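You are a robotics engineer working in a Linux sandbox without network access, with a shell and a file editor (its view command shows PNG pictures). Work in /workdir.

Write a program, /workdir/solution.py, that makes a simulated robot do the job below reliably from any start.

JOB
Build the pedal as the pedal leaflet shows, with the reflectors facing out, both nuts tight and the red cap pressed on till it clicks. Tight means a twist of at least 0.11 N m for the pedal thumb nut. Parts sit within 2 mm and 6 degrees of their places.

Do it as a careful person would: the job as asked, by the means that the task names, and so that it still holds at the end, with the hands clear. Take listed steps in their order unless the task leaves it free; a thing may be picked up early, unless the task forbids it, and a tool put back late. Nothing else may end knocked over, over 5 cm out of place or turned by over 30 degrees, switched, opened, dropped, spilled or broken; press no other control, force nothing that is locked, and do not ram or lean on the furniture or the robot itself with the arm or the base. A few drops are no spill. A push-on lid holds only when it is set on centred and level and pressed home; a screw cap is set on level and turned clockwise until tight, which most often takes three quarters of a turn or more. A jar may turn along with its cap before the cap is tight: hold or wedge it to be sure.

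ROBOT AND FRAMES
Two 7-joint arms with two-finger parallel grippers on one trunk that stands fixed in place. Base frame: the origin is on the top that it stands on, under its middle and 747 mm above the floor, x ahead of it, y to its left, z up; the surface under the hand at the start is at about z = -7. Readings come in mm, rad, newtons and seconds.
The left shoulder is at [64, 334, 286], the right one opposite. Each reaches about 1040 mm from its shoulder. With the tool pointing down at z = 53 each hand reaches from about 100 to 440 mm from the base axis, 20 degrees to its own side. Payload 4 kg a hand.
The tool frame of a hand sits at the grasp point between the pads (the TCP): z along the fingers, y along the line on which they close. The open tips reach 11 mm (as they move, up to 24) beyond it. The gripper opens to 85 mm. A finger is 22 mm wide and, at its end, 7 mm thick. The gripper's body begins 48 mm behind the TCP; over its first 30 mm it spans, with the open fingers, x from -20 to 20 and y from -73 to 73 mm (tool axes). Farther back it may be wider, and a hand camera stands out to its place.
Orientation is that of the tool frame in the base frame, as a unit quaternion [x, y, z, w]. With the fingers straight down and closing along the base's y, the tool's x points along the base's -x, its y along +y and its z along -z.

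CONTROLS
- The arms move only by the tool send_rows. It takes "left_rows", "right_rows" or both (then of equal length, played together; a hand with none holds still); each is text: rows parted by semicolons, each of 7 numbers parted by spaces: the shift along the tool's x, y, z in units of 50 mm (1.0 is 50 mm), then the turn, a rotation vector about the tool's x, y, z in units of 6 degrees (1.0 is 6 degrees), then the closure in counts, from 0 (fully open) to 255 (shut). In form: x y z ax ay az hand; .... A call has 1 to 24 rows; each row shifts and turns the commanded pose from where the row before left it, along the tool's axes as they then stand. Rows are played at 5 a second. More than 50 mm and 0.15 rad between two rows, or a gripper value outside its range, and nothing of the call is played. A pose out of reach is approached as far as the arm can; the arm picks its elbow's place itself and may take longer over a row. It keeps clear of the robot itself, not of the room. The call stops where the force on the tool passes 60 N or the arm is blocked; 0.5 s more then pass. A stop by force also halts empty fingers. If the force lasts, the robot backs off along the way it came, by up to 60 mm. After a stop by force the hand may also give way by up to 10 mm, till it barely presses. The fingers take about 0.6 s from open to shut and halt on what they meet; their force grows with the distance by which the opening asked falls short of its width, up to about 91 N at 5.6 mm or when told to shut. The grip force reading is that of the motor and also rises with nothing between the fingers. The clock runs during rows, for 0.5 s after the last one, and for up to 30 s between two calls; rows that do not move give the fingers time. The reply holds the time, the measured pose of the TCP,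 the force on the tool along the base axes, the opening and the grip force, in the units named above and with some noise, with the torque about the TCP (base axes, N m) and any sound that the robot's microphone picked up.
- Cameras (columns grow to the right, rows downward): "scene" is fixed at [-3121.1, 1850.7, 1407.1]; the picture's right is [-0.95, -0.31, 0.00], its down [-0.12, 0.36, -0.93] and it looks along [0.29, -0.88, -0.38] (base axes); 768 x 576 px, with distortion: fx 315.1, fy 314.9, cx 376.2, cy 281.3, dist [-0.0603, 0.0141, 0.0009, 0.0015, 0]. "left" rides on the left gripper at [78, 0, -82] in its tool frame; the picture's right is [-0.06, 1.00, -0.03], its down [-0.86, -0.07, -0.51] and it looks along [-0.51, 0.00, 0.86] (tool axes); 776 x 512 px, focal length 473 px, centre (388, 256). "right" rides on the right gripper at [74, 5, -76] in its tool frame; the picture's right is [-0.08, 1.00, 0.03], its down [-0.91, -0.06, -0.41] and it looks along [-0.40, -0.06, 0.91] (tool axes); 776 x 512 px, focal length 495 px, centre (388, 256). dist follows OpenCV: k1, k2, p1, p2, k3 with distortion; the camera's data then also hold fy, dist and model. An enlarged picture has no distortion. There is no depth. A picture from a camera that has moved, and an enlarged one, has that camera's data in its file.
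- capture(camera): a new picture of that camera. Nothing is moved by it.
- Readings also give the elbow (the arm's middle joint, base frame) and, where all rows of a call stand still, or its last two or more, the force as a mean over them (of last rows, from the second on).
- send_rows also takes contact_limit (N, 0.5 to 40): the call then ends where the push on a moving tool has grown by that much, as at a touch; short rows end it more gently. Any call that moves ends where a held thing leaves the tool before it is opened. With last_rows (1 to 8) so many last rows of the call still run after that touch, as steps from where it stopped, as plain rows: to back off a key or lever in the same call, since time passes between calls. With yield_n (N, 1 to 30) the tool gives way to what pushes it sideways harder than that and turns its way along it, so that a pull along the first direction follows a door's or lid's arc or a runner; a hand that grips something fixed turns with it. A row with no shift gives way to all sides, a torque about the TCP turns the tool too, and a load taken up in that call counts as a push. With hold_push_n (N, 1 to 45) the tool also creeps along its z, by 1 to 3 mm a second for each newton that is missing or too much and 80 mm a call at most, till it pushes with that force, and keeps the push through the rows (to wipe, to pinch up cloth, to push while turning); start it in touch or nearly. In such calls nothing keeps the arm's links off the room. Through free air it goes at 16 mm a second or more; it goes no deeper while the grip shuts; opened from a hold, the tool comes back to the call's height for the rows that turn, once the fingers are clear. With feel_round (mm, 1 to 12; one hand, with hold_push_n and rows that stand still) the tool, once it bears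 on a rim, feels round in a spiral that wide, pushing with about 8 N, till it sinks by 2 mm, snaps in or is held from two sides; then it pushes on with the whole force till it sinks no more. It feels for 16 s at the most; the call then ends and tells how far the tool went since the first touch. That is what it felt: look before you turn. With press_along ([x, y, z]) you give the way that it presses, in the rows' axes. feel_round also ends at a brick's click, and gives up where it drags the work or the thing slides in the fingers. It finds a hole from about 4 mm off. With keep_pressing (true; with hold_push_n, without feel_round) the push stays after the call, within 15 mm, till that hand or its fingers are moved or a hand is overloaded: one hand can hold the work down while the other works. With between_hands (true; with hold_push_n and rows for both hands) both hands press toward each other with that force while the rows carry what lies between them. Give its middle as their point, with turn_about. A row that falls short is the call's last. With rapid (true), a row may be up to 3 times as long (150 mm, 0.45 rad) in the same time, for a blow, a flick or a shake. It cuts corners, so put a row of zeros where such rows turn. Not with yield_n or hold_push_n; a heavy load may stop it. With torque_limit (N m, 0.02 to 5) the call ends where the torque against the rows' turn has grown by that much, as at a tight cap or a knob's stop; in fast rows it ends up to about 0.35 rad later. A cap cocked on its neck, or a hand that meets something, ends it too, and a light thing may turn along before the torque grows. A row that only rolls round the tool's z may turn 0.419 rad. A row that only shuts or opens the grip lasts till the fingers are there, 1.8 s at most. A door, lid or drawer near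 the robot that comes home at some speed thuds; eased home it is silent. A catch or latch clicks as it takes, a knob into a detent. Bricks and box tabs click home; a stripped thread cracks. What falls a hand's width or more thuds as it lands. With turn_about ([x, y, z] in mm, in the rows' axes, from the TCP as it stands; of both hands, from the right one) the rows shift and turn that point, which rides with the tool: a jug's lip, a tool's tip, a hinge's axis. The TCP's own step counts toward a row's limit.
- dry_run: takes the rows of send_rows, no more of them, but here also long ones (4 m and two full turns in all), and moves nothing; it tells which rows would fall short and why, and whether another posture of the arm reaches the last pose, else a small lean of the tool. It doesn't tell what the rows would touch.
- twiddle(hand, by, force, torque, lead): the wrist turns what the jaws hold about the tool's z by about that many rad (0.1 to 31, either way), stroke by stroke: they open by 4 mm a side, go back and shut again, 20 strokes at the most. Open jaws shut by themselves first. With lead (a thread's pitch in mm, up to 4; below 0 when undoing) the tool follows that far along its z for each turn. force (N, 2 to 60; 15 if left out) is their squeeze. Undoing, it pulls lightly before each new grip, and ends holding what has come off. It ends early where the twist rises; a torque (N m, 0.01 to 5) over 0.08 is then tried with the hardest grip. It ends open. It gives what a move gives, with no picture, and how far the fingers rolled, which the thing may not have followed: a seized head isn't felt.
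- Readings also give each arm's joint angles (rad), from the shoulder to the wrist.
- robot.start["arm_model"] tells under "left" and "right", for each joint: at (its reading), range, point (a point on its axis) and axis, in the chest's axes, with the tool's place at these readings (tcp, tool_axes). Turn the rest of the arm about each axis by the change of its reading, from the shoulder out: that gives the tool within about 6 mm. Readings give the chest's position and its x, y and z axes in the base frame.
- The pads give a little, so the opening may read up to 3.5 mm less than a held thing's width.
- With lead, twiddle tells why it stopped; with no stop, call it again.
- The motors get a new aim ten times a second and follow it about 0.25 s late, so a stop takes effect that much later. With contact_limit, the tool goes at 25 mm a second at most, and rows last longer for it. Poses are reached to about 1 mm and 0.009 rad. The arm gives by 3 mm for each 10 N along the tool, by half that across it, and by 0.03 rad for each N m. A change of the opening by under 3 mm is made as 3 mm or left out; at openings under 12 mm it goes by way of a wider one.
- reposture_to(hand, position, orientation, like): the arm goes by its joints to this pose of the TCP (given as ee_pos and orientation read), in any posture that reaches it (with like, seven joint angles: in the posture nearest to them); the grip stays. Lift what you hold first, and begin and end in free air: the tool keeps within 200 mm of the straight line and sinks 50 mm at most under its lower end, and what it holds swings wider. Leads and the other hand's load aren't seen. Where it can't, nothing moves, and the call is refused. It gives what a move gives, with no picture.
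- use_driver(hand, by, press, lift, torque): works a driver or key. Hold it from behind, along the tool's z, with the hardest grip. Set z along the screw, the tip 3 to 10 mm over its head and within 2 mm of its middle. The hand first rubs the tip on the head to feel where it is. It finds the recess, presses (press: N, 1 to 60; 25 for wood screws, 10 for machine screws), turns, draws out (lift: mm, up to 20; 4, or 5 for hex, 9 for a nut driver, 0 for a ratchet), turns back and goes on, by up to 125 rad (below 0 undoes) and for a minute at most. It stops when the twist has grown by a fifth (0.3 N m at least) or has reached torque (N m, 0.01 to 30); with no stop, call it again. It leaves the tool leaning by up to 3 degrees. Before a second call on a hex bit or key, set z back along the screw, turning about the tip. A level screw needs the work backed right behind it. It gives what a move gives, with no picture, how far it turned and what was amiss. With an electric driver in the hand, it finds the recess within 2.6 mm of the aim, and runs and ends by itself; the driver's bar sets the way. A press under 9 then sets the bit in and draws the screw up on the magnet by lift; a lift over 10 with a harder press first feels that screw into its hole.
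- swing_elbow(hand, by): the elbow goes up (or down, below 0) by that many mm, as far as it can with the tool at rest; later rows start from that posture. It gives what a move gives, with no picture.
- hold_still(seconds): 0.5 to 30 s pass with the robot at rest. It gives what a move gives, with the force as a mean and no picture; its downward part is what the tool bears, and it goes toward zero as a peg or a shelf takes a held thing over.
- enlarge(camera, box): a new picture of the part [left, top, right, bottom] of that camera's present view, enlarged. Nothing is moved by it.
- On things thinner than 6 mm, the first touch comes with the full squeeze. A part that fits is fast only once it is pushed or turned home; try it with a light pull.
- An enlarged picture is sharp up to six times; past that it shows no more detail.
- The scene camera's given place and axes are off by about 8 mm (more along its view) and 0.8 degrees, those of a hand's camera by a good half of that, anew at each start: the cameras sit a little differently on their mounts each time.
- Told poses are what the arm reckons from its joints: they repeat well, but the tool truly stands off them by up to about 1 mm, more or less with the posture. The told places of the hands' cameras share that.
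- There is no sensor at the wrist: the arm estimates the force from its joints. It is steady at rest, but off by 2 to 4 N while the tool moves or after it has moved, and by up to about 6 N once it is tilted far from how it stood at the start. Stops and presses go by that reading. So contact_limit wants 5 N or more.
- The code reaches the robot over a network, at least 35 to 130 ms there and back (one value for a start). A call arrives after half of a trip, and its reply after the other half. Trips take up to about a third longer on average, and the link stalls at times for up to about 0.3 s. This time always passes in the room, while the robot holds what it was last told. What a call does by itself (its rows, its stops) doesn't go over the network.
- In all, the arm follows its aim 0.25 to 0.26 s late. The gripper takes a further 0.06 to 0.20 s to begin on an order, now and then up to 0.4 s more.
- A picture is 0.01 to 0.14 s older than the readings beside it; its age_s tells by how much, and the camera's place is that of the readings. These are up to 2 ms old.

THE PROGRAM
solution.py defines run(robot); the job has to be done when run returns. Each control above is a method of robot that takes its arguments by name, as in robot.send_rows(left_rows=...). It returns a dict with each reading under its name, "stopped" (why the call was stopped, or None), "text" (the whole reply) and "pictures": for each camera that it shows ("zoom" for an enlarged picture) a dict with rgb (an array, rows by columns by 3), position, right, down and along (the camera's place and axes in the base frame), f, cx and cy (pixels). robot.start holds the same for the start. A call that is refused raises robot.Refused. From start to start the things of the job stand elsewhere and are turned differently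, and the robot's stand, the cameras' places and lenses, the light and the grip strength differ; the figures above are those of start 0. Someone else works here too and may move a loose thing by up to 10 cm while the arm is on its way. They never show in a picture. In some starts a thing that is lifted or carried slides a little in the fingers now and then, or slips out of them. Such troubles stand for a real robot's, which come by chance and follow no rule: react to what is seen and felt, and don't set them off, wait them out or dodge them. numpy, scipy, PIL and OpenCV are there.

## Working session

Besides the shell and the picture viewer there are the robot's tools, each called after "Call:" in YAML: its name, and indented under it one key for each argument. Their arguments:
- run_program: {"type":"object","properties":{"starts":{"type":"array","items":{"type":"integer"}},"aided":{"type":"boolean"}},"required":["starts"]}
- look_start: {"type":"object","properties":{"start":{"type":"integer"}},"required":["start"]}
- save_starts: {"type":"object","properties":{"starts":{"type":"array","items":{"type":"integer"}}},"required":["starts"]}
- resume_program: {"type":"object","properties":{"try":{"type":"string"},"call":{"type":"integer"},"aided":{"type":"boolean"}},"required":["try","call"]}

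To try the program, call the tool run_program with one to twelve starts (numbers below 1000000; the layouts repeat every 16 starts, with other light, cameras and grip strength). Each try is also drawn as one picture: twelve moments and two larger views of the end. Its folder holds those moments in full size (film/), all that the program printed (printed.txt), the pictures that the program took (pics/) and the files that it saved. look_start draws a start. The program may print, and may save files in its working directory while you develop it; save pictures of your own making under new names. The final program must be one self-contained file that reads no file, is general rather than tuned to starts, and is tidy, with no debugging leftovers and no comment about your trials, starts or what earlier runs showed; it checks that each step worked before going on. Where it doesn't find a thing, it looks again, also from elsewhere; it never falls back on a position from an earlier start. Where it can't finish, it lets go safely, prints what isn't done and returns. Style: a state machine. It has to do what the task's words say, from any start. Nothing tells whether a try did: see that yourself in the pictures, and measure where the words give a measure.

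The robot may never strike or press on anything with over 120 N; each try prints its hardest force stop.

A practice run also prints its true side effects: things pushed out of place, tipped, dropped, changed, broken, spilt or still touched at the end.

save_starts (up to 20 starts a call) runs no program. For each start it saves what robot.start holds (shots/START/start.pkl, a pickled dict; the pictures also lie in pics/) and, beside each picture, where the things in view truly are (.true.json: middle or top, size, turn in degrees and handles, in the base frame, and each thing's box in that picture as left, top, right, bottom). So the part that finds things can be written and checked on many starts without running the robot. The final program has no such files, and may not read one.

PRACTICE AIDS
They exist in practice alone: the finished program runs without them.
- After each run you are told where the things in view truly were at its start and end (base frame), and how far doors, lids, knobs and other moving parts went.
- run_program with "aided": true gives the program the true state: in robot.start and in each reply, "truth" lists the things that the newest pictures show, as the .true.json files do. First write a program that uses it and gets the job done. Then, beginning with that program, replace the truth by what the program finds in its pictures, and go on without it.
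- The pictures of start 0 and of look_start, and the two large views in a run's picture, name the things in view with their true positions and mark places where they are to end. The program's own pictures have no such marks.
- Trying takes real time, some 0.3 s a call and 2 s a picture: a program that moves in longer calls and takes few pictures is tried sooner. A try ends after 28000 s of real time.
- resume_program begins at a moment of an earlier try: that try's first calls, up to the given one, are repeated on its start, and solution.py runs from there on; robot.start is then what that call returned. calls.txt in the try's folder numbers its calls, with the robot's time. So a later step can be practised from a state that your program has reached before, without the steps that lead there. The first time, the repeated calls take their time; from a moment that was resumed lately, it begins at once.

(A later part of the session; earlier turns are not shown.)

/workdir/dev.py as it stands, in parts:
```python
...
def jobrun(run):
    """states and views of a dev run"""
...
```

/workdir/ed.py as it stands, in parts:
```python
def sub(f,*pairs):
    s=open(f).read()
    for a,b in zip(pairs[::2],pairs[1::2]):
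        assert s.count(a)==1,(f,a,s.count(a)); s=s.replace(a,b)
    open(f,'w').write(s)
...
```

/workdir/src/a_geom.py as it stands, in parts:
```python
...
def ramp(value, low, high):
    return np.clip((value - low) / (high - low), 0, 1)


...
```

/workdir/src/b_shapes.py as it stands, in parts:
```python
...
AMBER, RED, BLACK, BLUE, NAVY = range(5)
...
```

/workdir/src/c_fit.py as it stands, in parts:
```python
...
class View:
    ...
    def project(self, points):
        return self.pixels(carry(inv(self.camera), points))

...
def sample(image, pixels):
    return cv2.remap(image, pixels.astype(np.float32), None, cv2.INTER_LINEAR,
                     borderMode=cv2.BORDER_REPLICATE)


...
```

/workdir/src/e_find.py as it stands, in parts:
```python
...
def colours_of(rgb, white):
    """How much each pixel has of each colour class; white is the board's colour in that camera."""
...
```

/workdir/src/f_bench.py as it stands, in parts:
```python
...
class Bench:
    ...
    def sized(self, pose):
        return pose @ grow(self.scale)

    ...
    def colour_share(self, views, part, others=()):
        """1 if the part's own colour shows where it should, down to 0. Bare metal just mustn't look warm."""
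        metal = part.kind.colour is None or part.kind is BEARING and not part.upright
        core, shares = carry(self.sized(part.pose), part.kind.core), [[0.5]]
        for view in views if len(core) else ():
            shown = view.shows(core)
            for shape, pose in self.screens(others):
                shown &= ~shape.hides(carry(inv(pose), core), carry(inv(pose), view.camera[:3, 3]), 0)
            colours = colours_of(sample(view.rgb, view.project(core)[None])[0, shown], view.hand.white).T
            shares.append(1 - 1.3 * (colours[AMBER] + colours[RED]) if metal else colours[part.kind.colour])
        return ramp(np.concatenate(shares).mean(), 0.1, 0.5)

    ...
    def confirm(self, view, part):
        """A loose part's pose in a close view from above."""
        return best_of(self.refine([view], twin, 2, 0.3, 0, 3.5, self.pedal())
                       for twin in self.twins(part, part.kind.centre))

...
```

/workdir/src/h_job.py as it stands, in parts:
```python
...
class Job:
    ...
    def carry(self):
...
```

```bash
cd /workdir && cat src/e_find.py src/g_plan.py
```

```text
# --------------------------------------------------------------------------- finding things

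WORK_AREA = np.array([[-40.0, -680.0], [560.0, 680.0]])
EDGE_COS, EDGE_SIN, COUNT = range(NAVY + 1, NAVY + 4)


def colours_of(rgb, white):
    """How much each pixel has of each colour class; white is the board's colour in that camera."""
    red, green, blue = np.moveaxis(np.log(rgb / np.float32(white) + 0.06), -1, 0)
    warmth = red - blue
    is_red = ramp(red - green - 0.2 * (green - blue), 0.5, 0.75)
    is_amber = ramp(warmth, 0.6, 0.95) * (1 - is_red)
    is_black = ramp(np.maximum(red, blue), -0.45, -0.75) * ramp(np.abs(warmth), 0.35, 0.15)
    is_blue = ramp(warmth, -0.1, -0.35)
    is_navy = is_blue * ramp(red + blue - 2 * green, 0.05, 0.3)
    return np.stack([is_amber, is_red, is_black, is_blue, is_navy], -1)


def edges_of(rgb):
    """Edges, at half the size, as vectors of up to unit length along twice the angle of their normals."""
    tone = np.log(rgb + np.float32(40)) @ np.float32(2 * np.eye(3) - 1 / 3)
    dx, dy = (cv2.Sobel(tone, -1, *order, scale=0.25) for order in ((1, 0), (0, 1)))
    xx, yy, xy = (halved(np.einsum("ijk,ijk->ij", a, b) / 3) for a, b in ((dx, dx), (dy, dy), (dx, dy)))
    return np.stack([xx - yy, 2 * xy], -1) / (xx + yy + 0.11 ** 2)[..., None]


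def halved(image):
    return cv2.resize(image, None, fx=0.5, fy=0.5, interpolation=cv2.INTER_AREA)


def level_grid(low, high, cell, z):
    xs, ys = np.meshgrid(*(np.arange(a, b, cell) for a, b in zip(low, high)))
    return np.stack([xs, ys, np.full_like(xs, z)], -1)


class Stack:
    """Views laid over each other on level planes, seen from above. Only what lies in a plane is sharp there."""

    def __init__(self, views, area, cell, floor):
        self.cell, self.floor = cell, floor
        self.places = level_grid(*area, cell, floor)
        self.sheets = [sheet for sheet in (self.flatten(view, area) for view in views) if sheet]
        self.layers = {}

    def flatten(self, view, area):
        """A view's colours, edges and coverage on the floor plane, with its corner and its eye."""
        coarse = level_grid(area[0] - 90, area[1] + 90, 4 * self.cell, self.floor)
        shown = view.shows(coarse.reshape(-1, 3)).reshape(coarse.shape[:2]).astype(np.uint8)
        left, top, width, height = cv2.boundingRect(shown)
        if min(width, height) < 3:
            return None
        corner = coarse[top, left, :2] - 1.5 * self.cell
        fine = level_grid(corner - self.cell / 4, corner + (4 * np.array([width, height]) - 0.5) * self.cell,
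                          self.cell / 2, self.floor)
        eye = view.camera[:3, 3]
        blur = 0.25 * self.cell * view.focal / (eye[2] - self.floor)
        rgb = sample(cv2.GaussianBlur(view.rgb, (0, 0), blur), view.project(fine))
        cover = np.kron(cv2.erode(shown, None)[top:top + height, left:left + width], np.ones((4, 4), np.float32))
        features = np.dstack([colours_of(halved(rgb), view.hand.white), edges_of(rgb), np.ones_like(cover)])
        return features * cover[..., None], corner, eye

    def layer(self, z):
        """The mean colours and edges of the views on the plane nearest to that height, and their count."""
        index = round((z - self.floor) / 3)
        if index not in self.layers:
            total = np.zeros((*self.places.shape[:2], COUNT + 1), np.float32)
            for features, corner, eye in self.sheets:
                spread = (eye[2] - self.floor) / (eye[2] - self.floor - 3 * index)
                shift = (eye[:2] + spread * (self.places[0, 0, :2] - eye[:2]) - corner) / self.cell
                total += cv2.warpAffine(features, np.c_[spread * np.eye(2), shift], total.shape[1::-1],
                                        flags=cv2.INTER_LINEAR | cv2.WARP_INVERSE_MAP)
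            total[..., :COUNT] /= total[..., COUNT:] + 0.3
            self.layers[index] = np.ascontiguousarray(np.moveaxis(total, 2, 0))
        return self.layers[index]

    def gather(self, cells, point, channel):
        """One channel at the cells, each shifted by the point's x and y, on the point's plane."""
        shift = round(point[1] / self.cell) * self.places.shape[1] + round(point[0] / self.cell)
        return self.layer(point[2])[channel].take(cells + shift, mode="clip")

    def score(self, cells, pattern, pose):
        """How much each cell looks like the pattern, which the pose turns and lifts."""
        sides = np.zeros((4, len(cells)), np.float32)
        angles = 2 * (pattern.normals + np.radians(bearing_of(pose[:3, 0])))
        for point, angle, weight, side in zip(carry(pose, pattern.edges), angles, pattern.weights, pattern.sides):
            sides[side] += float(weight * np.cos(angle)) * self.gather(cells, point, EDGE_COS)
            sides[side] += float(weight * np.sin(angle)) * self.gather(cells, point, EDGE_SIN)
        total = (sides.mean(0) + sides.min(0)) / 2
        for point, weight in zip(carry(pose, pattern.spots), pattern.spot_weights):
            total += float(weight) * self.gather(cells, point, pattern.colour)
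        return total


class Pattern:
    """What a thing that lies in a certain way looks like from above: edges, and colour within but not around."""

    def __init__(self, kind, way, period, scale):
        shape = kind.shape
        lying = way @ frame(-kind.middle)
        lying = raised(lying, -carry(lying, shape.points)[:, 2].min())
        self.pose = frame(scale * lying[:3, 3], lying[:3, :3])
        self.colour = NAVY if kind is BEARING else kind.colour
        points, tangents = scale * carry(lying, shape.points), shape.tangents @ lying[:3, :3].T
        eye = carry(inv(lying), 5000 * Z)
        weights = shape.weights(eye) * ~shape.hides(shape.points, eye, -0.05) * (np.abs(tangents[:, 2]) < 0.7)
        chosen = np.flatnonzero(weights)
        chosen = chosen[::1 + len(chosen) // 72]
        self.edges = points[chosen]
        self.normals = np.arctan2(tangents[chosen, 0], -tangents[chosen, 1])
        self.sides = np.where(np.cos(2 * self.normals) > 0, self.edges[:, 0] > 0, 2 + (self.edges[:, 1] > 0))
        self.weights = weights[chosen] / np.bincount(self.sides, weights[chosen])[self.sides]
        self.core = scale * carry(lying, kind.core[:0] if self.colour is None else kind.core)
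        self.spots, self.spot_weights = self.core, np.full(len(self.core), 0.5 / max(len(self.core), 1))
        if self.colour in (AMBER, RED, BLACK, NAVY):
            rays = np.c_[circle(1, sides=12), np.zeros(12)]
            extremes = points[np.argmax(points @ (rays + 1e-3 * Z).T, 0)]
            self.spots = np.r_[self.core, extremes + 4 * rays]
            self.spot_weights = np.r_[self.spot_weights, np.full(12, -0.5 / 12)]
        self.radius = np.linalg.norm(points[:, :2], axis=1).max()
        self.period = period

    def yaws(self, cell):
        count = int(np.ceil(np.radians(self.period) * max(self.radius, 12) / (2 * cell)))
        return np.linspace(0, self.period, max(count, 1), endpoint=False)

    def worth_trying(self, stack, level):
        """The cells near which there is enough of the colour, or enough of edges."""
        if self.colour in (AMBER, RED, BLACK):
            colour = stack.layer(level + self.core[:, 2].mean())[self.colour]
            return cv2.dilate(colour, np.ones((5, 5))).ravel() > 0.3
        edges = np.hypot(*stack.layer(level + np.median(self.edges[:, 2]))[EDGE_COS:COUNT])
        window = int(2 * (min(self.radius, 20) + 3) / stack.cell)
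        return cv2.blur(edges, (window, window)).ravel() > 0.035


def proposals(stack, kind, scale, supports, count):
    """The likeliest poses of things of a kind, best first. A support is a height and the cells that it covers."""
    found = []
    for way, period in kind.ways:
        pattern = Pattern(kind, way, period, scale)
        for level, covered in supports:
            cells = np.flatnonzero(covered & pattern.worth_trying(stack, level))
            poses = [frame(level * Z, spin(yaw * Z)) for yaw in pattern.yaws(stack.cell)]
            if len(cells) == 0:
                continue
            scores = np.array([stack.score(cells, pattern, pose) for pose in poses])
            best, places = scores.max(0), stack.places.reshape(-1, 3)[cells] * [1, 1, 0]
            for _ in range(count):
                i = best.argmax()
                if best[i] > 0.1:
                    found.append((best[i], frame(places[i]) @ poses[scores[:, i].argmax()] @ pattern.pose))
                best[np.linalg.norm(places - places[i], axis=1) < 14] = 0
    return sorted(found, key=lambda entry: -entry[0])[:count]


def find_board(views):
    """The pose of the middle of the grey board's top, its y pointing away from the robot, and the kit's scale."""
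    stack = Stack(views, WORK_AREA, 5.0, 5.0)
    layer = stack.layer(5.0)
    grey = (1 - 2.3 * layer[BLUE]) * np.minimum(layer[COUNT], 1)
    around = level_grid([-400.0, -400.0], [401, 401], 5.0, 0.0)
    tries = []
    for yaw in np.arange(-135.0, -45.0, 1.5):
        beyond = np.max(np.abs(around @ spin(yaw * Z))[..., :2] - 0.96 * BOARD_OUTLINE[2], -1)
        scores = cv2.filter2D(grey, -1, -np.sign(beyond) * (np.abs(beyond) < 30), borderType=cv2.BORDER_CONSTANT)
        tries.append((scores.max(), frame(stack.places.reshape(-1, 3)[scores.argmax()], spin(yaw * Z))))
    pose = max(tries, key=lambda entry: entry[0])[1]
    sights = [Sight(view, BOARD, lambda x, back=inv(view.camera): back @ nudged(pose, x) @ grow(x[6]),
                    [view.fingers()]) for view in views]
    sigma = [5, 8, 8, 1e-3, 1e-3, 1, 0.03]
    x, quality = max((fit(sights, [0, 0, z, 0, 0, 0, scale], sigma, 14) for z in (-6, 6) for scale in (0.94, 0.99)),
                     key=lambda result: result[1])
    return nudged(pose, x), x[6], quality


# --------------------------------------------------------------------------- planning


class Terrain:
    """Height maps of what stands on the bench, 1 mm to the cell, with the things widened by several margins."""

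    CORNER, SIZE = np.array([-340.0, -980.0]), (1200, 1960)

    def __init__(self, bench, parts):
        board, scale = bench.sized(bench.board), bench.scale
        prisms = [carry(board, layers_of(outline, [height])) for outline, height, _ in [(BOARD_OUTLINE, 0, None), *FIXTURES]]
        prisms += [np.array(layers_of(circle(50, *column), [900])) for column in bench.columns]
        prisms += [carry(bench.sized(part.pose), corners) for part in parts for corners in part.kind.shape.corners]
        places = level_grid(self.CORNER + 2, self.CORNER + self.SIZE, 5.0, 0.0)
        leaflets = np.minimum(1.5 * bench.distance_off_table(places), 280) * (places[..., 0] > 360)
        ground = cv2.resize(np.float32(bench.table_z + leaflets), self.SIZE)
        self.maps = {margin: ground.copy() for margin in (1, 4, 7, 18)}
        for prism in sorted(prisms, key=lambda corners: corners[:, 2].max()):
            outline = cv2.convexHull(np.int32(np.rint(8 * (prism[:, :2] - self.CORNER))))
            for margin, heights in self.maps.items():
                cv2.fillConvexPoly(heights, outline, prism[:, 2].max(), shift=3)
                cv2.polylines(heights, [outline], True, prism[:, 2].max(), 2 * margin - 1, shift=3)
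        self.travel_z = bench.jig[2, 3] + scale * ROD_TOP + 18

    def over(self, points, margin):
        cells = np.clip(np.rint(points[:, :2] - self.CORNER).astype(int), 0, np.array(self.SIZE) - 1)
        return np.min(points[:, 2] - self.maps[margin][cells[:, 1], cells[:, 0]])

    def headroom(self, pose, *gaps, roomy=False):
        """How far the hand could sink from a pose before it touches, or before it comes near if roomy."""
        gaps = tuple(int(round(gap)) for gap in gaps)
        fingers, body = carry(pose, finger_points(gaps)), carry(pose, body_points(max(gaps)))
        if roomy:
            return min(self.over(fingers, 4), self.over(body, 18) - 12)
        return min(self.over(fingers, 1), self.over(body, 7) - 2)

    def aloft(self, pose, load=()):
        """The pose raised, if need be, so that the hand and the points that it holds clear the jig."""
        points = np.r_[finger_points((20,)), body_points(40), np.reshape(load, (-1, 3))]
        return raised(pose, max(0, self.travel_z - carry(pose, points)[:, 2].min()))

    def way(self, hand, goal, load=()):
        """Poses by which a hand rises and gets over a goal: straight, or else upright over the middle of the bench."""
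        start, goal = self.aloft(hand.aim, load), self.aloft(goal, load)
        passed = hand.route([start, goal], 40.0)[len(hand.route([start], 40.0)):-1]
        if all(np.isfinite(hand.strain(pose)) and self.headroom(pose, 60, roomy=True) > 0 for pose in passed):
            return [start, goal]
        stops = [frame([np.clip(x, 240, 330), y, z], tool_rotation(heading_of(pose)))
                 for pose in (start, goal) for x, y, z in [pose[:3, 3]]]
        return [start, *(self.aloft(stop, load) for stop in stops), goal]


class Grasp:
    """A way for one hand to take a part. The goal is the tool's pose at the seat, or where the part is put down."""

    def __init__(self, hand, pose, width, opening, purchase, cost):
        self.hand, self.pose, self.width, self.opening = hand, pose, width, opening
        self.purchase, self.cost = purchase, cost
        self.to_seat, self.goal = True, None


def pinches(part, scale):
    """Where a part can be pinched: the point, the closing direction, the width, points of contact, a cost."""
    kind, rotation = part.kind, part.pose[:3, :3]
    up = rotation.T @ Z
    if kind.period:
        directions = [(Y, 0), (-Y, 0), (X, 5), (-X, 5)]
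    elif abs(up[2]) > 0.97:
        directions = [(spin(angle * Z) @ X, 0) for angle in range(0, 360, 15)]
    else:
        directions = [(spin(roll * Z) @ unit(np.cross(up, Z)), abs(wrap(roll, 180)))
                      for roll in (0, 180, 20, -20, 160, 200)]
    if not (kind.reversible or part.upright):
        directions += [(rotation.T @ spin(angle * Z) @ X, 45) for angle in range(0, 360, 15)]
    for direction, cost in directions + [(Z, 20), (-Z, 20)]:
        extent = kind.shape.points @ direction
        width, by_ends = scale * np.ptp(extent), abs(direction[2]) > 0.5
        if abs(direction @ up) > 0.6 or width > 70:
            continue
        heights = [kind.hold, kind.size[2] - kind.hold] if kind.tall else [kind.hold]
        spread = box_points((-4, -4, -4), (4, 4, 4), 2.0) * (1 - np.abs(direction) if by_ends or kind.period else Z)
        for height in [kind.middle[2]] if by_ends else heights:
            point = height * Z + direction * ((extent.min() + extent.max()) / 2 - height * direction[2])
            if (point - kind.middle) @ up > -12:
                contact = carry(part.pose, scale * np.clip(point + spread, kind.low, kind.high))
                yield carry(part.pose, scale * point), rotation @ direction, width, contact, cost


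def grasps_of(part, scale, hands, terrain):
    """All the grasps of a part that the arms reach and that touch nothing else."""
    for point, closing, width, contact, cost in pinches(part, scale):
        fingers = unit(closing * closing[2] - Z)
        upright = np.c_[np.cross(closing, fingers), closing, fingers]
        for pitch in (0, 10, -10, 20, -20, 30, -30, -38, 45, 52, 60):
            rotation = upright @ spin(pitch * Y)
            centred = frame(point + (part.kind.bite - tip_reach(width)) * rotation[:, 2], rotation)
            able = [hand for hand in hands if np.isfinite(hand.strain(centred) + hand.strain(raised(centred, 140)))]
            options = []
            for aside, spare in itertools.product((0, 4, -4), (12, 6)) if able else ():
                pose, opening = centred @ frame(aside * X), max(width + spare, 13)
                pose = raised(pose, max(0, 0.2 - terrain.headroom(pose, width, opening)))
                x, _, z = carry(inv(pose), contact).T
                purchase = np.minimum(11 - np.abs(x), tip_reach(width) - z).max()
                if purchase > 1.8:
                    cramped = terrain.headroom(pose, opening, roomy=True) < -1
                    extra = 0.5 * abs(aside) + 12 - spare + 8 * cramped + 10 * ramp(purchase, 5, 2)
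                    options.append((extra, pose, opening, purchase))
                    if extra == 0:
                        break
            if options:
                extra, pose, opening, purchase = min(options, key=lambda option: option[0])
                extra += cost + 0.25 * abs(pitch)
                for hand in able:
                    yield Grasp(hand, pose, width, opening, purchase, extra + hand.strain(pose))


def tool_for(held, middle, up, heading, place):
    """The tool pose that brings a held part's middle to a place, with a direction of the tool frame upward."""
    rotation = tool_rotation(heading) @ swing_onto(up, -Z)
    return frame(place - rotation @ carry(held, middle), rotation)


def standing_end(kind, held):
    """The direction, in the tool frame, that points up when the held part stands as it is fitted."""
    return -held[:3, 2] if kind.reversible and held[2, 2] > 0 else held[:3, 2]


def seating(grasp, kind, held, seat, scale, terrain):
    """The cost and the tool pose with which a held part would be home in its seat; None if there is none."""
    up, middle = standing_end(kind, held), scale * kind.middle
    lean = angle_between(up, -Z)
    if lean > 33 or abs(up[1]) > 0.2 or kind.period and abs(held[1, 1]) < 0.9:
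        return None
    options = []
    for heading in bearing_of(seat[:3, 0]) + np.array([0, 180]):
        pose = tool_for(held, middle, up, heading, carry(seat, middle))
        twist = wrap(bearing_of((pose @ held)[:3, 0]) - bearing_of(seat[:3, 0]), kind.period) if kind.period else 0
        pose = tool_for(held, middle, up, heading - twist, carry(seat, middle))
        short = max(0, -terrain.headroom(pose, grasp.width, grasp.width + 8))
        cost = 0.4 * lean + max(grasp.hand.strain(raised(pose, rise)) for rise in (short, 100))
        if abs(twist) < 30 and short < 40 and np.isfinite(cost):
            options.append((cost, pose))
    return min(options, key=lambda option: option[0], default=None)


def free_spots(bench, others):
    """Clear places on the board, within reach of both hands, where a part can be put down; the best first."""
    board = bench.sized(bench.board)
    spots = carry(board, level_grid([-300.0, -50.0], [301, 71], 20, 0).reshape(-1, 3))
    things = np.concatenate([bench.points(part)[::5] for part in others]
                            + [carry(board, layers_of(outline, [0])) for outline, _, _ in FIXTURES])
    room = np.linalg.norm(spots[:, None, :2] - things[:, :2], axis=2).min(1)
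    merit = np.minimum(room, 70) - 0.15 * np.linalg.norm(spots[:, :2] - [290, 0], axis=1)
    for _ in range(3):
        best = spots[merit.argmax()]
        merit[np.linalg.norm(spots - best, axis=1) < 90] = -np.inf
        yield best


def setting_down(grasp, kind, held, scale, terrain, spots):
    """The cost and the tool pose with which to put a held part down: upright, else along the board; or None."""
    points, middle = carry(held @ grow(scale), kind.shape.points), scale * kind.middle
    if kind.period:
        sides = [held[:3, 0], held[:3, 1]] if kind is BLOCK else [held[:3, 0]] if kind is REFLECTOR else []
    else:
        sides = [unit(np.cross(held[:3, 2], X if abs(held[1, 2]) > 0.7 else Y))]
    as_found = grasp.pose[2, :3]
    ways = [(standing_end(kind, held), 0), (as_found, 250)] + [(sign * side, 100) for side in sides for sign in (1, -1)]
    options = []
    for (up, penalty), (rank, spot) in itertools.product(ways, enumerate(spots)):
        lean = angle_between(up, -Z)
        for heading in range(0, 360, 30) if lean < 65 and abs(up[1]) < 0.4 else ():
            pose = tool_for(held, middle, up, heading, spot)
            pose = raised(pose, spot[2] - carry(pose, points)[:, 2].min())
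            cost = (penalty * (1 + 0.3 * abs((pose @ held)[0, 2])) + 4 * rank + 0.25 * lean
                    + grasp.hand.strain(pose) + grasp.hand.strain(raised(pose, 140)))
            if np.isfinite(cost):
                drop = max(0, -terrain.headroom(pose, grasp.width, grasp.width + 10))
                if drop < (4 if kind.tall else 9):
                    cramped = terrain.headroom(pose, grasp.width + 10, roomy=True) < -drop - 1
                    options.append((cost + drop * max(drop, 3) + 8 * cramped, raised(pose, drop)))
    return min(options, key=lambda option: option[0], default=None)


def plan_grasp(part, seat, bench, hands, failed):
    """The best grasp from which a part can go to its seat, or else to a place where it is easier to take."""
    others = bench.pedal() + [other for other in bench.loose if other is not part]
    terrain = Terrain(bench, others)
    grasps = list(grasps_of(part, bench.scale, hands, terrain))
    for grasp in grasps:
        grasp.cost += sum(40 * ramp(np.linalg.norm(unspin(old.pose[:3, :3].T @ grasp.pose[:3, :3])), 45, 0)
                          for old in failed if old.hand is grasp.hand)
    grasps.sort(key=lambda grasp: grasp.cost)
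    spots, best, least = list(free_spots(bench, others)), None, np.inf
    for to_seat, detour in ((True, 0), (False, 35)):
        for grasp in itertools.takewhile(lambda grasp: grasp.cost + detour < least, grasps):
            held = inv(grasp.pose) @ part.pose
            onward = (seating(grasp, part.kind, held, seat, bench.scale, terrain) if to_seat
                      else setting_down(grasp, part.kind, held, bench.scale, terrain, spots))
            if onward and grasp.cost + detour + onward[0] < least:
                best, least = grasp, grasp.cost + detour + onward[0]
                best.to_seat, best.goal = to_seat, onward[1]
    if best is None:
        raise Trouble(f"there is no room to take the {part.kind.name}")
    return best
```

```bash
cd /workdir && cat dev.py mk.py devtail.py devjob.py stress.py lg.py mv.py ed.py; ls runs | tail -20
```

```text
import glob,functools,pickle,json,sys,time
for _f in sorted(glob.glob('/workdir/src/*.py')): exec(compile(open(_f).read(),_f,'exec'))
from dv import load,shots
from mont import mont
class FH:
    def __init__(s,name): s.name=name; s.correction=np.eye(4); s.told_mount=None; s.white=np.full(3,130.)
    mount=property(lambda s:s.told_mount@s.correction)
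def views(run):
    S=shots(run); H={n:FH(n) for n in ('left','right')}; V=[]
    for n in H:
        M=[inv(frame(d[n+'_ee_pos'],Rotation.from_quat(d[n+'_orientation']).as_matrix()))@camera_pose(d['pic']) for d in S if d['hand']==n]
        if M: H[n].told_mount=frame(np.median([m[:3,3] for m in M],0),Rotation.from_matrix([m[:3,:3] for m in M]).mean().as_matrix())
    for d in S:
        v=View(d['pic'],H[d['hand']],d[d['hand']+'_finger_gap']); v.d=d; V.append(v)
    return V,H
def draw(view,items,k=1,im=None,crop=None,screens=()):
    im=cv2.resize(view.rgb[:,:,::-1],None,fx=k,fy=k,interpolation=cv2.INTER_CUBIC) if im is None else im
    allp=[]
    for shape,pose in items:
        ch,w=Sight(view,shape,lambda x:inv(view.camera)@pose,screens).visible(None)
        P=(view.project(carry(pose,shape.points[ch]))+.5)*k-.5; allp+=list(P)
        for p in P: cv2.circle(im,(int(p[0]*16),int(p[1]*16)),12,(0,255,0),-1,cv2.LINE_AA,4)
    if crop and allp:
        c=(np.min(allp,0)+np.max(allp,0))/2; r=max(np.ptp(allp,axis=0).max()/2*1.25,20)
        M=np.array([[crop/2/r,0,crop/2-c[0]*crop/2/r],[0,crop/2/r,crop/2-c[1]*crop/2/r]]); im=cv2.warpAffine(im,M,(crop,crop),flags=cv2.INTER_AREA)
    return im
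def rectify(view,pose,xr,yr,res,grid=True,gain=1):
    xs=np.arange(xr[0],xr[1],1/res);ys=np.arange(yr[1],yr[0],-1/res)
    G=np.stack([*np.meshgrid(xs,ys),np.zeros((len(ys),len(xs)))],-1)
    im=np.ascontiguousarray(sample(view.rgb,view.project(carry(pose,G)))[:,:,::-1])
    if gain!=1: im=(255*(im/255.)**(1/gain)).astype(np.uint8)
    if grid:
        st=1 if res>=12 else 5
        for x in range(int(np.ceil(xr[0]/st))*st,int(xr[1])+1,st):
            for y in range(int(np.ceil(yr[0]/st))*st,int(yr[1])+1,st):
                p=(int(round((x-xr[0])*res)),int(round((yr[1]-y)*res))); big=x%(5*st)==0 and y%(5*st)==0
                cv2.circle(im,p,2 if big else 0,(0,255,255) if big else (0,255,0),-1)
                if big: cv2.putText(im,'%d,%d'%(x,y),(p[0]+2,p[1]-2),0,.33,(0,255,255))
    return im
KN={'pedal bearing':BEARING,'pedal barrel':BARREL,'rubber tread block':BLOCK,'pedal reflector':REFLECTOR,'pedal end plate':PLATE,'pedal thumb nut':NUT,'dust cap':CAP}
def oldbench(r,noise=0.):
    C,J,s,T=pickle.load(open('/workdir/CAL.pkl','rb'))[r]; V,H=views(r)
    for n in H: H[n].correction=C[n]@correction_of(noise*np.random.normal(size=6)*[.3,.3,.3,.12,.12,.12])
    b=Bench(J@frame(np.array([0,55,-41.2])*s),s,np.array([[0,0],[60,330],[60,-330.]])); b.jig=J
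    for h in H.values(): h.white=b.board_colour([v for v in V if v.hand is h])
    b.map_table(V); return b,V,T
def crops(V,p,n=4,r=45,size=220):
    p=np.array(p,float); out=[]
    for v in sorted([v for v in V if v.shows(p[None])[0]],key=lambda v:np.linalg.norm(v.camera[:3,3]-p)/v.focal)[:n]:
        c=v.project(p); k=size/2/(r*v.focal/np.linalg.norm(v.camera[:3,3]-p))
        out.append(cv2.warpAffine(np.ascontiguousarray(v.rgb[:,:,::-1]),np.array([[k,0,size/2-k*c[0]],[0,k,size/2-k*c[1]]]),(size,size),flags=cv2.INTER_CUBIC))
    return out+[np.zeros((size,size,3),np.uint8)]*(n-len(out))
def jobrun(run):
    """states and views of a dev run"""
    G=globals(); G.setdefault('Spy',type('Spy',(),{}))
    if 'thaw' not in G: s=open('/workdir/devjob.py').read(); exec(s[s.index('KINDS ='):s.index('STATES =')],G)
    S=pickle.load(open(f'runs/{run}/states.pkl','rb'))
    def at(pic):
        st=[x for x in S if x[1]<=pic][-1]; st=st if st[2]!='survey' else S[S.index(st)+1]
        j=object.__new__(Job); vars(j).update(thaw(st[3],None,{})); j.state=st[2]; return j
    def view(pic,job):
        d=load(glob.glob(f'runs/{run}/s{pic:03d}_*.pkl')[0]); v=View(d['pic'],[h for h in job.hands if h.name==d['hand']][0],d[d['hand']+'_finger_gap']); v.d=d; return v
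    return S,at,view
# mk.py [final] | mk.py RUN CALL [exp.py]
import sys,glob,pickle,base64,zlib
s=''.join(open(f).read() for f in sorted(glob.glob('src/*.py')))
a=sys.argv[1:]
if a!=['final']:
    s+=open('devtail.py').read()+open('devjob.py').read()
    if len(a)>=2:
        st=[x for x in pickle.load(open(f'runs/{a[0]}/states.pkl','rb')) if x[0]==int(a[1])][0]; print('resume in',st[2])
        s+='RESUME=%r\n'%base64.b64encode(zlib.compress(pickle.dumps(st[2:])))
    if len(a) in (1,3): s+=open(a[-1]).read()
compile(s,'solution.py','exec'); open('solution.py','w').write(s)

# ---------------- development harness
import pickle, time
np.set_printoptions(precision=2, suppress=True, linewidth=220)
LOG = open('log.txt', 'w')
def log(*a): print(*a, file=LOG, flush=True)
def short(h):
    r = h.reply
    return 'p%s F%s Tz%.2f gap%.1f sq%.0f %s' % (h.pose[:3, 3], h.force, r[h.name + '_ft_torque'][2], h.gap, h.squeeze, [l[:150] for l in r['text'].split('\n') if not l.startswith(('left_', 'right_', 'chest', 'time_s')) and 'joints allow' not in l] or '')
def ps(P): return '%s yaw%.1f tilt%s' % (P[:3, 3], bearing_of(P[:3, 0]), np.degrees(P[:2, 2]).round(1))
class Spy:
    def __init__(s, robot):
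        s.r = robot; s.start = robot.start; s.Refused = robot.Refused; s.n = 0; s.calls = 0; s.last = robot.start; s.truth = robot.start.get('truth'); s.full = open('moves.txt', 'w')
    def __getattr__(s, name):
        f = getattr(s.r, name)
        def call(**k):
            r = f(**k); s.calls += 1
            if name in ('capture', 'enlarge'):
                pic = dict(list(r['pictures'].values())[0]); pic['rgb'] = cv2.imencode('.png', pic['rgb'], [cv2.IMWRITE_PNG_COMPRESSION, 1])[1]
                d = {a: v for a, v in s.last.items() if a not in ('pictures', 'arm_model')}
                s.truth = d['truth'] = r.get('truth'); d['pic'] = pic; d['hand'] = k['camera']; d['box'] = k.get('box')
                pickle.dump(d, open('s%03d_%s.pkl' % (s.n, k['camera']), 'wb')); s.n += 1
                print(s.calls, name, 'pic', s.n - 1, file=s.full, flush=True)
            elif name == 'dry_run':
                print(s.calls, name, r['text'][:300], file=s.full, flush=True)
            else:
                s.last = r
                h = k.get('hand') or ('left' if 'left_rows' in k else 'right')
                rows = k.get(h + '_rows', '')
                print(s.calls, 't%.0f' % r['time_s'], name[:7], h[0], rows.count(';') + 1, rows.split(' ')[-1], {a: b for a, b in k.items() if 'rows' not in a and a not in ('hand', 'position', 'orientation', 'like')} or '', r[h + '_ee_pos'], 'F', r[h + '_wrist_force'], 'g', r[h + '_finger_gap'], r[h + '_gripper_force'], 'q', np.array(r[h + '_joint angles']),
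                      [l[:220] for l in r['text'].split('\n') if not l.startswith(('left_', 'right_', 'chest', 'time_s')) and 'joints allow' not in l] or '', file=s.full, flush=True)
            return r
        return call

KN={'bearing':'pedal bearing','barrel':'pedal barrel','tread block':'rubber tread block','reflector':'pedal reflector','end plate':'pedal end plate','thumb nut':'pedal thumb nut','red cap':'dust cap','jig':'pedal spindle in its jig'}
def instrument(robot):
    import traceback
    def tr(b, p):
        c = carry(b.sized(p.pose), p.kind.centre if p.kind is not JIG else [0, 0, 18.55]); T = [t for t in robot.truth or [] if t['name'] == KN[p.kind.name]]
        if not T: return ''
        t = min(T, key=lambda t: np.linalg.norm(t['centre'] - c)); return ' | err%s yaw%d tilt%d' % ((c - t['centre']).round(1), t['yaw'], t['tilt'])
    def ds(b, p): return '%s m%.2f %s%s' % (p.kind.name, p.merit, ps(p.pose), tr(b, p))
    def wrapm(cls, name, fmt):
        f = getattr(cls, name)
        def g(s, *a, **k):
            t = time.process_time(); r = f(s, *a, **k); log('   ', name, '#%d' % (robot.n - 1), '%.1fs' % (time.process_time() - t), fmt(s, r, *a)); return r
        g.__name__ = name; setattr(cls, name, g)
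    ref = Bench.refine; fit0 = fit
    def fit1(*a): r = fit0(*a); SZ.append(r[0][-1]); return r
    SZ = []; globals()['fit'] = fit1
    def refine(s, *a, **k): s.last = ref(s, *a, **k); return s.last
    Bench.refine = refine
    wrapm(Bench, 'confirm', lambda s, r, v, p: ds(s, r) + ' moved%s' % (r.pose[:3, 3] - p.pose[:3, 3]).round(1))
    wrapm(Bench, 'study', lambda s, r, *a: ds(s, r))
    wrapm(Bench, 'follow_jig', lambda s, r, *a: ds(s, s.last) + ' sz%.3f' % SZ[-1])
    wrapm(Bench, 'find_jig', lambda s, r, *a: ps(s.jig))
    wrapm(Bench, 'follow_block', lambda s, r, *a: 'm%.2f ' % s.last.merit + ps(inv(s.jig) @ s.last.pose) + tr(s, s.last))
    wrapm(Bench, 'find_on_jig', lambda s, r, v, st: '%s m%.2f ' % (st.title, r.merit) + ps(inv(s.seat(st)) @ r.pose) + tr(s, r))
    wrapm(Bench, 'find_in_hand', lambda s, r, v, k, h: '%s m%.2f d%s r%s' % (k.name, r.merit, carry(r.pose, k.middle) - carry(h, k.middle), unspin(r.pose[:3, :3] @ h[:3, :3].T)) + tr(s, Part(k, v.tool @ r.pose)) + ' sz%.3f' % SZ[-2])
    wrapm(Bench, 'take_stock', lambda s, r, *a: 'scale %.3f board %s\n' % (s.scale, ps(s.board)) + '\n'.join('        %s m%.2f %s' % (p.kind.name, p.merit, ps(p.pose)) for p in s.loose))
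    G = globals(); pg, fb = plan_grasp, fit_camera_to_bench
    def plan(*a):
        g = pg(*a); log('    plan', g.hand.name, g.pose[:3, 3], 'head%.0f pitch%.0f w%.1f open%.0f cost%.0f' % (heading_of(g.pose), np.degrees(np.arcsin(g.pose[2, 0])), g.width, g.opening, g.cost), 'seat' if g.to_seat else 'STAGE'); return g
    def fitb(fv, v, *a):
        r = fb(fv, v, *a); log('    cal', v[0].hand.name, v[0].hand.correction[:3, 3], '->', r[0][:3, 3], unspin(r[0][:3, :3]), 'board', ps(r[1]), 'jig', ps(r[2]), 's%.4f' % r[3]); return r
    G['plan_grasp'], G['fit_camera_to_bench'] = plan, fitb
    pr = print
    def prn(*a, **k):
        if 'file' not in k: log('  >>', *a)
        pr(*a, **k)
    G['print'] = prn
    at = Job.attempt
    def attempt(s, action):
        log(action.__name__.upper(), s.steps[0].title if s.steps else '', 'call', robot.calls, 't%.0f' % robot.last['time_s']); pr('#', action.__name__.upper(), file=robot.full)
        save_state(s, action.__name__, robot)
        return at(s, action)
    Job.attempt = attempt
KINDS = {k.name: k for k in (BEARING, BARREL, BLOCK, REFLECTOR, PLATE, NUT, CAP, JIG)}
def freeze(o, job, memo):
    if isinstance(o, Kind): return ('@kind', o.name)
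    if isinstance(o, Step): return ('@step', LEAFLET.index(o))
    if isinstance(o, State): return ('@state', o.name)
    if isinstance(o, Spy): return ('@robot',)
    if isinstance(o, (Part, Bench, Grasp, Hand)):
        if id(o) in memo: return ('@ref', id(o))
        memo.add(id(o)); return ('@obj', id(o), type(o).__name__, [(k, freeze(v, job, memo)) for k, v in vars(o).items() if k not in ('reply', 'last')])
    if isinstance(o, list): return [freeze(v, job, memo) for v in o]
    if isinstance(o, dict): return ('@dict', [(freeze(k, job, memo), freeze(v, job, memo)) for k, v in o.items()])
    return o
def thaw(o, robot, memo):
    if isinstance(o, list): return [thaw(v, robot, memo) for v in o]
    if isinstance(o, tuple) and o and isinstance(o[0], str) and o[0][0] == '@':
        t = o[0][1:]
        if t == 'obj':
            r = memo[o[1]] = object.__new__(globals()[o[2]])
            for k, v in o[3]: setattr(r, k, thaw(v, robot, memo))
            return r
        if t == 'dict': return {thaw(k, robot, memo): thaw(v, robot, memo) for k, v in o[1]}
        return robot if t == 'robot' else memo[o[1]] if t == 'ref' else KINDS[o[1]] if t == 'kind' else LEAFLET[o[1]] if t == 'step' else State[o[1]]
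    return o
STATES = []
def save_state(job, name, robot):
    STATES.append((robot.calls, robot.n, name, freeze(vars(job), job, set())))
    pickle.dump(STATES, open('states.pkl', 'wb'))
RESUME = None
def run(robot):
    import traceback
    robot = Spy(robot); instrument(robot)
    try:
        if RESUME:
            import base64, zlib
            name, st = pickle.loads(zlib.decompress(base64.b64decode(RESUME)))
            job = object.__new__(Job); vars(job).update(thaw(st, robot, {}))
            for h in job.hands: h.read(robot.start); vars(h).setdefault('barred', [])
            if 'experiment' in globals(): name = experiment(job, robot)
            if name: job.run(State[name.upper()])
        else:
            Job(robot).run()
    except Exception:
        log(traceback.format_exc()); raise
# dev only: let go of each part early, once, to exercise the recovery
LEAFLET.insert(8, LEAFLET.pop())
DROPPED=set(); RNG=[None]
_lift=Job.lift
def lift(s):
    import inspect
    if s.held is not None and not s.placed and s.step.title not in DROPPED and inspect.stack()[1].function=='pick':
        if RNG[0] is None: RNG[0]=np.random.default_rng(int(abs(s.bench.jig[0,3])*1000))
        DROPPED.add(s.step.title); h=s.hand; r=RNG[0]; a=h.aim
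        up=raised(a,45); tip=spin(r.uniform(0,360)*Z)@X*r.uniform(0,22)
        up2=frame(up[:3,3],spin(tip)@up[:3,:3])
        h.go(up,step=15,slack=np.inf)
        if s.terrain().headroom(up2,40,roomy=True)>0: h.go(up2,slack=np.inf)
        h.open_to(s.grasp.width+10); log('  >> TEST DROP')
        h.go(up,slack=np.inf)
    _lift(s)
Job.lift=lift
def tighten(s):
    log('  >> TEST END'); return State.WITHDRAW
Job.tighten=tighten
# lg.py RUN.. : compact log: state trail and anomalies
import sys,re
for r in sys.argv[1:]:
    print('==',r); line=''; last=None
    for l in open(f'runs/{r}/log.txt'):
        l=l.rstrip()
        m=re.match(r'([A-Z_]+) (.*) call (\d+) t(\d+)',l)
        show=False
        if m:
            if m[2]!=last: print(line) if line else 0; line='%s t%s:'%(m[2],m[4]); last=m[2]
            if m[1]!='CHOOSE': line+=' %s@%s'%(m[1][:5],m[3])
            continue
        if '>>' in l: show='is home' not in l
        elif l.startswith('    plan'): show='STAGE' in l or not re.search(r'pitch-?(0|10) ',l)
        elif l.startswith('        '): show=float(re.search(r' m([\d.]+)',l)[1])<.33
        elif re.match(r'    (confirm|study|follow_|find_on|find_in)',l):
            mer=float(re.search(r' m(-?[\d.]+)',l)[1]); e=re.search(r'err\[([^\]]*)\]',l); d=re.search(r' d\[([^\]]*)\] r\[([^\]]*)\]',l)
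            show=mer<.45 or 'study' in l or e and max(abs(float(v)) for v in e[1].split())>1.6 or d and (max(abs(float(v)) for v in d[1].split())>1.5 or max(abs(float(v)) for v in d[2].split())>3)
        else: show=not l.startswith('    ')
        if show: print(line) if line.strip() else 0; line='  '; print('     ',re.sub(r' +',' ',l)[:190])
    print(line)
import sys,re
# mv.py RUN a-b [a-b..]
L=open(f'runs/{sys.argv[1]}/moves.txt').read().split('\n')
R=[tuple(map(int,a.split('-'))) for a in sys.argv[2:]]; n=0
for l in L:
    m=re.match(r'(\d+) ',l)
    if m: n=int(m[1])
    if any(a<=n<=b for a,b in R) and (m or l.startswith('#')) and 'every row is in reach' not in l:
        l=l.replace('the force on the tool changed by as much as was asked','TOUCH').replace('send_ro ','').replace("'contact_limit': ",'cl').replace(', ',' ')
        l=re.sub(r'; the commanded pose now[^"\]]*','',l)
        if 'twiddle' not in l and 'Q' not in __import__('os').environ: l=re.sub(r' q \[[^\]]*\]','',l)
        print(l[:340])
def sub(f,*pairs):
    s=open(f).read()
    for a,b in zip(pairs[::2],pairs[1::2]):
        assert s.count(a)==1,(f,a,s.count(a)); s=s.replace(a,b)
    open(f,'w').write(s)
def between(f,a,b,new):
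    s=open(f).read(); assert s.count(a)==1,(f,a,s.count(a)); i=s.index(a); j=s.index(b,i+1) if b else len(s)
    open(f,'w').write(s[:i]+new+s[j:])
022_start1
023_start1
024_start1
025_start0
025_start12
025_start4
026_start0
026_start2
026_start7
026_start8
027_start8
028_start8
029_start18
029_start21
029_start22
029_start25
029_start26
030_start27
030_start29
030_start30
```

```bash
cd /workdir && cat dv.py mont.py | head -40; python3 dv.py 3 0.5 030_start30 74,75,76,77,78,79
```

```text
import pickle,glob,cv2,numpy as np,json,sys
from mont import mont
np.set_printoptions(precision=2,suppress=True,linewidth=200)
def load(f):
    d=pickle.load(open(f,'rb'))
    if d['pic']['rgb'].ndim<3: d['pic']['rgb']=cv2.imdecode(d['pic']['rgb'],1)
    d['file']=f
    return d
def shots(run): return [load(f) for f in sorted(glob.glob(f'runs/{run}/s[0-9]*.pkl'))]
def bgr(d):
    im=np.ascontiguousarray(d['pic']['rgb'][:,:,::-1]); cv2.putText(im,d['file'][5:-4],(4,14),0,0.45,(0,255,255),1); return im
if __name__=='__main__':
    # dv.py cols scale run idx,idx,.. [run idx,..]
    ims=[]
    for run,idx in zip(sys.argv[3::2],sys.argv[4::2]):
        fs=sorted(glob.glob(f'runs/{run}/s[0-9]*.pkl'))
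        ims+=[bgr(load(fs[int(i)])) for i in idx.split(',')] if idx!='all' else [bgr(load(f)) for f in fs]
    mont(ims,'v/a.png',int(sys.argv[1]),float(sys.argv[2]))
import sys,cv2,numpy as np
def mont(files,out,cols=2,scale=1.0,rot=False):
    ims=[cv2.imread(f) if isinstance(f,str) else f for f in files]
    if rot: ims=[i[::-1,::-1] for i in ims]
    ims=[cv2.resize(i,None,fx=scale,fy=scale,interpolation=cv2.INTER_AREA if scale<1 else cv2.INTER_CUBIC) for i in ims]
    h=max(i.shape[0] for i in ims);w=max(i.shape[1] for i in ims)
    rows=(len(ims)+cols-1)//cols
    M=np.zeros((rows*h,cols*w,3),np.uint8)
    for k,i in enumerate(ims):
        r,c=divmod(k,cols);M[r*h:r*h+i.shape[0],c*w:c*w+i.shape[1]]=i
        if isinstance(files[k],str): cv2.putText(M,'/'.join(files[k].split('/')[-3:]),(c*w+4,r*h+14),0,0.45,(0,255,255),1)
    cv2.imwrite(out,M)
if __name__=='__main__':
    mont(sys.argv[5:],sys.argv[1],int(sys.argv[2]),float(sys.argv[3]),sys.argv[4]=='1')
```

View /workdir/v/a.png

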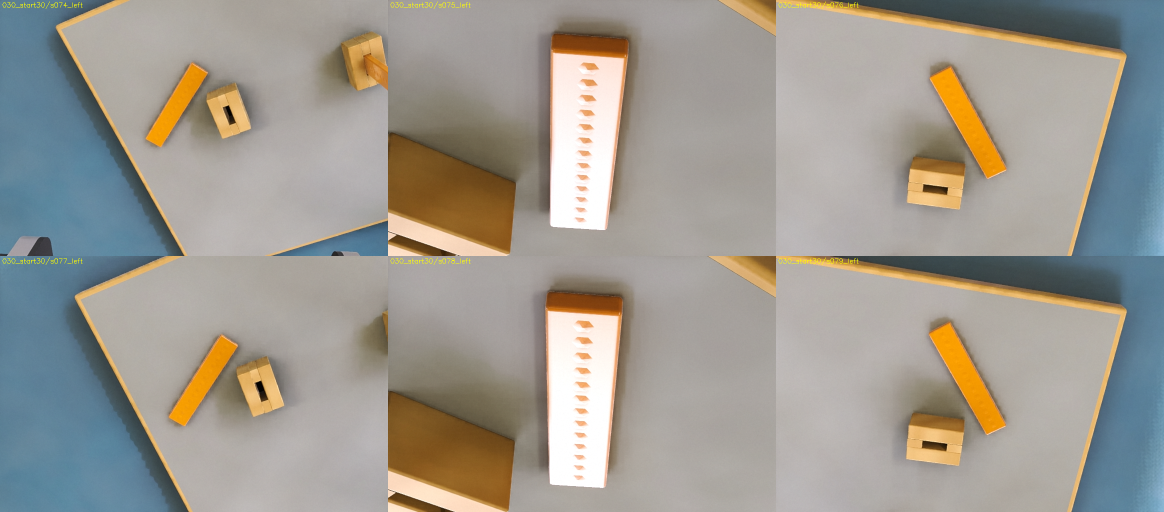

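```bash
cd /workdir && python3 - <<'E'
from ed import *
sub('src/f_bench.py','''        """1 if the part's own colour shows where it should, down to 0. Bare metal just mustn't look warm."""''',
'''        """1 if the part's own colour, or glare, shows where it should, down to 0. Bare metal just mustn't look warm."""''',
'''            colours = colours_of(sample(view.rgb, view.project(core)[None])[0, shown], view.hand.white).T
            shares.append(1 - 1.3 * (colours[AMBER] + colours[RED]) if metal else colours[part.kind.colour])
''','''            rgb = sample(view.rgb, view.project(core)[None])[0, shown]
            colours = colours_of(rgb, view.hand.white).T
            own = 1 - 1.3 * (colours[AMBER] + colours[RED]) if metal else colours[part.kind.colour]
            shares.append(np.maximum(own, ramp(rgb[:, 0], 230, 245)))
''')
E
python3 - <<'E'
from dev import *
for run,pics in (('030_start30',(75,78)),('030_start29',(92,))):
    S,at,view=jobrun(run)
    for p in pics:
        j=at(p); v=view(p,j); s=j.bench.confirm(v,j.part)
        core=carry(j.bench.sized(s.pose),s.kind.core)
        print(run,p,j.state,s.merit,(s.pose-j.part.pose)[:3,3], sample(v.rgb,v.project(core)[None])[0][::3].tolist(), v.hand.white)
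E
python3 dv.py 3 0.5 030_start27 143,144,145,146,147,148 029_start25 73,74,75,78,80,79; grep -n "#14[2-8]" runs/030_start27/log.txt | cut -c1-220
```

```text
030_start30 75 pick 0.8343372601694846 [ 1.1  -0.75  0.02] [[253, 224, 211], [254, 253, 252], [254, 255, 254], [254, 247, 245], [255, 255, 255]] [158. 162. 149.]
030_start30 78 pick 0.8426946938100545 [ 0.71 -0.84 -0.02] [[255, 237, 224], [254, 254, 255], [253, 254, 254], [255, 255, 254], [254, 253, 255]] [158. 162. 149.]
030_start29 92 pick 0.918364840810527 [-0.63 -0.65 -0.11] [[243, 172, 86], [255, 250, 231], [255, 254, 238], [254, 203, 150], [250, 192, 132]] [132. 127. 119.]
286:    confirm #142 0.0s thumb nut m0.75 [142.64 -96.99  -4.24] yaw51.2 tilt[ 34.7 -27.9] | err[ 0.7 -0.2  0.9] yaw-2 tilt45 moved[-0.1 -0.1  0. ]
291:    study #145 0.4s thumb nut m0.76 [200.91 -69.14  -0.49] yaw0.0 tilt[-0. -0.] | err[-0.1 -0.1 -2.9] yaw171 tilt180
294:    confirm #146 0.0s thumb nut m0.57 [201.75 -68.13  12.72] yaw0.0 tilt[-0.  0.] | err[ 0.7  0.9 -2.9] yaw171 tilt180 moved[ 0.8  1.  13.2]
297:    confirm #147 0.0s thumb nut m0.59 [201.93 -68.73  -0.53] yaw0.0 tilt[ 0. -0.] | err[ 0.9  0.3 -2.9] yaw171 tilt180 moved[  0.2  -0.6 -13.3]
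300:    confirm #148 0.0s thumb nut m0.56 [201.87 -67.8   12.69] yaw0.0 tilt[-0. -0.] | err[ 0.9  1.2 -2.9] yaw171 tilt180 moved[-0.1  0.9 13.2]
```

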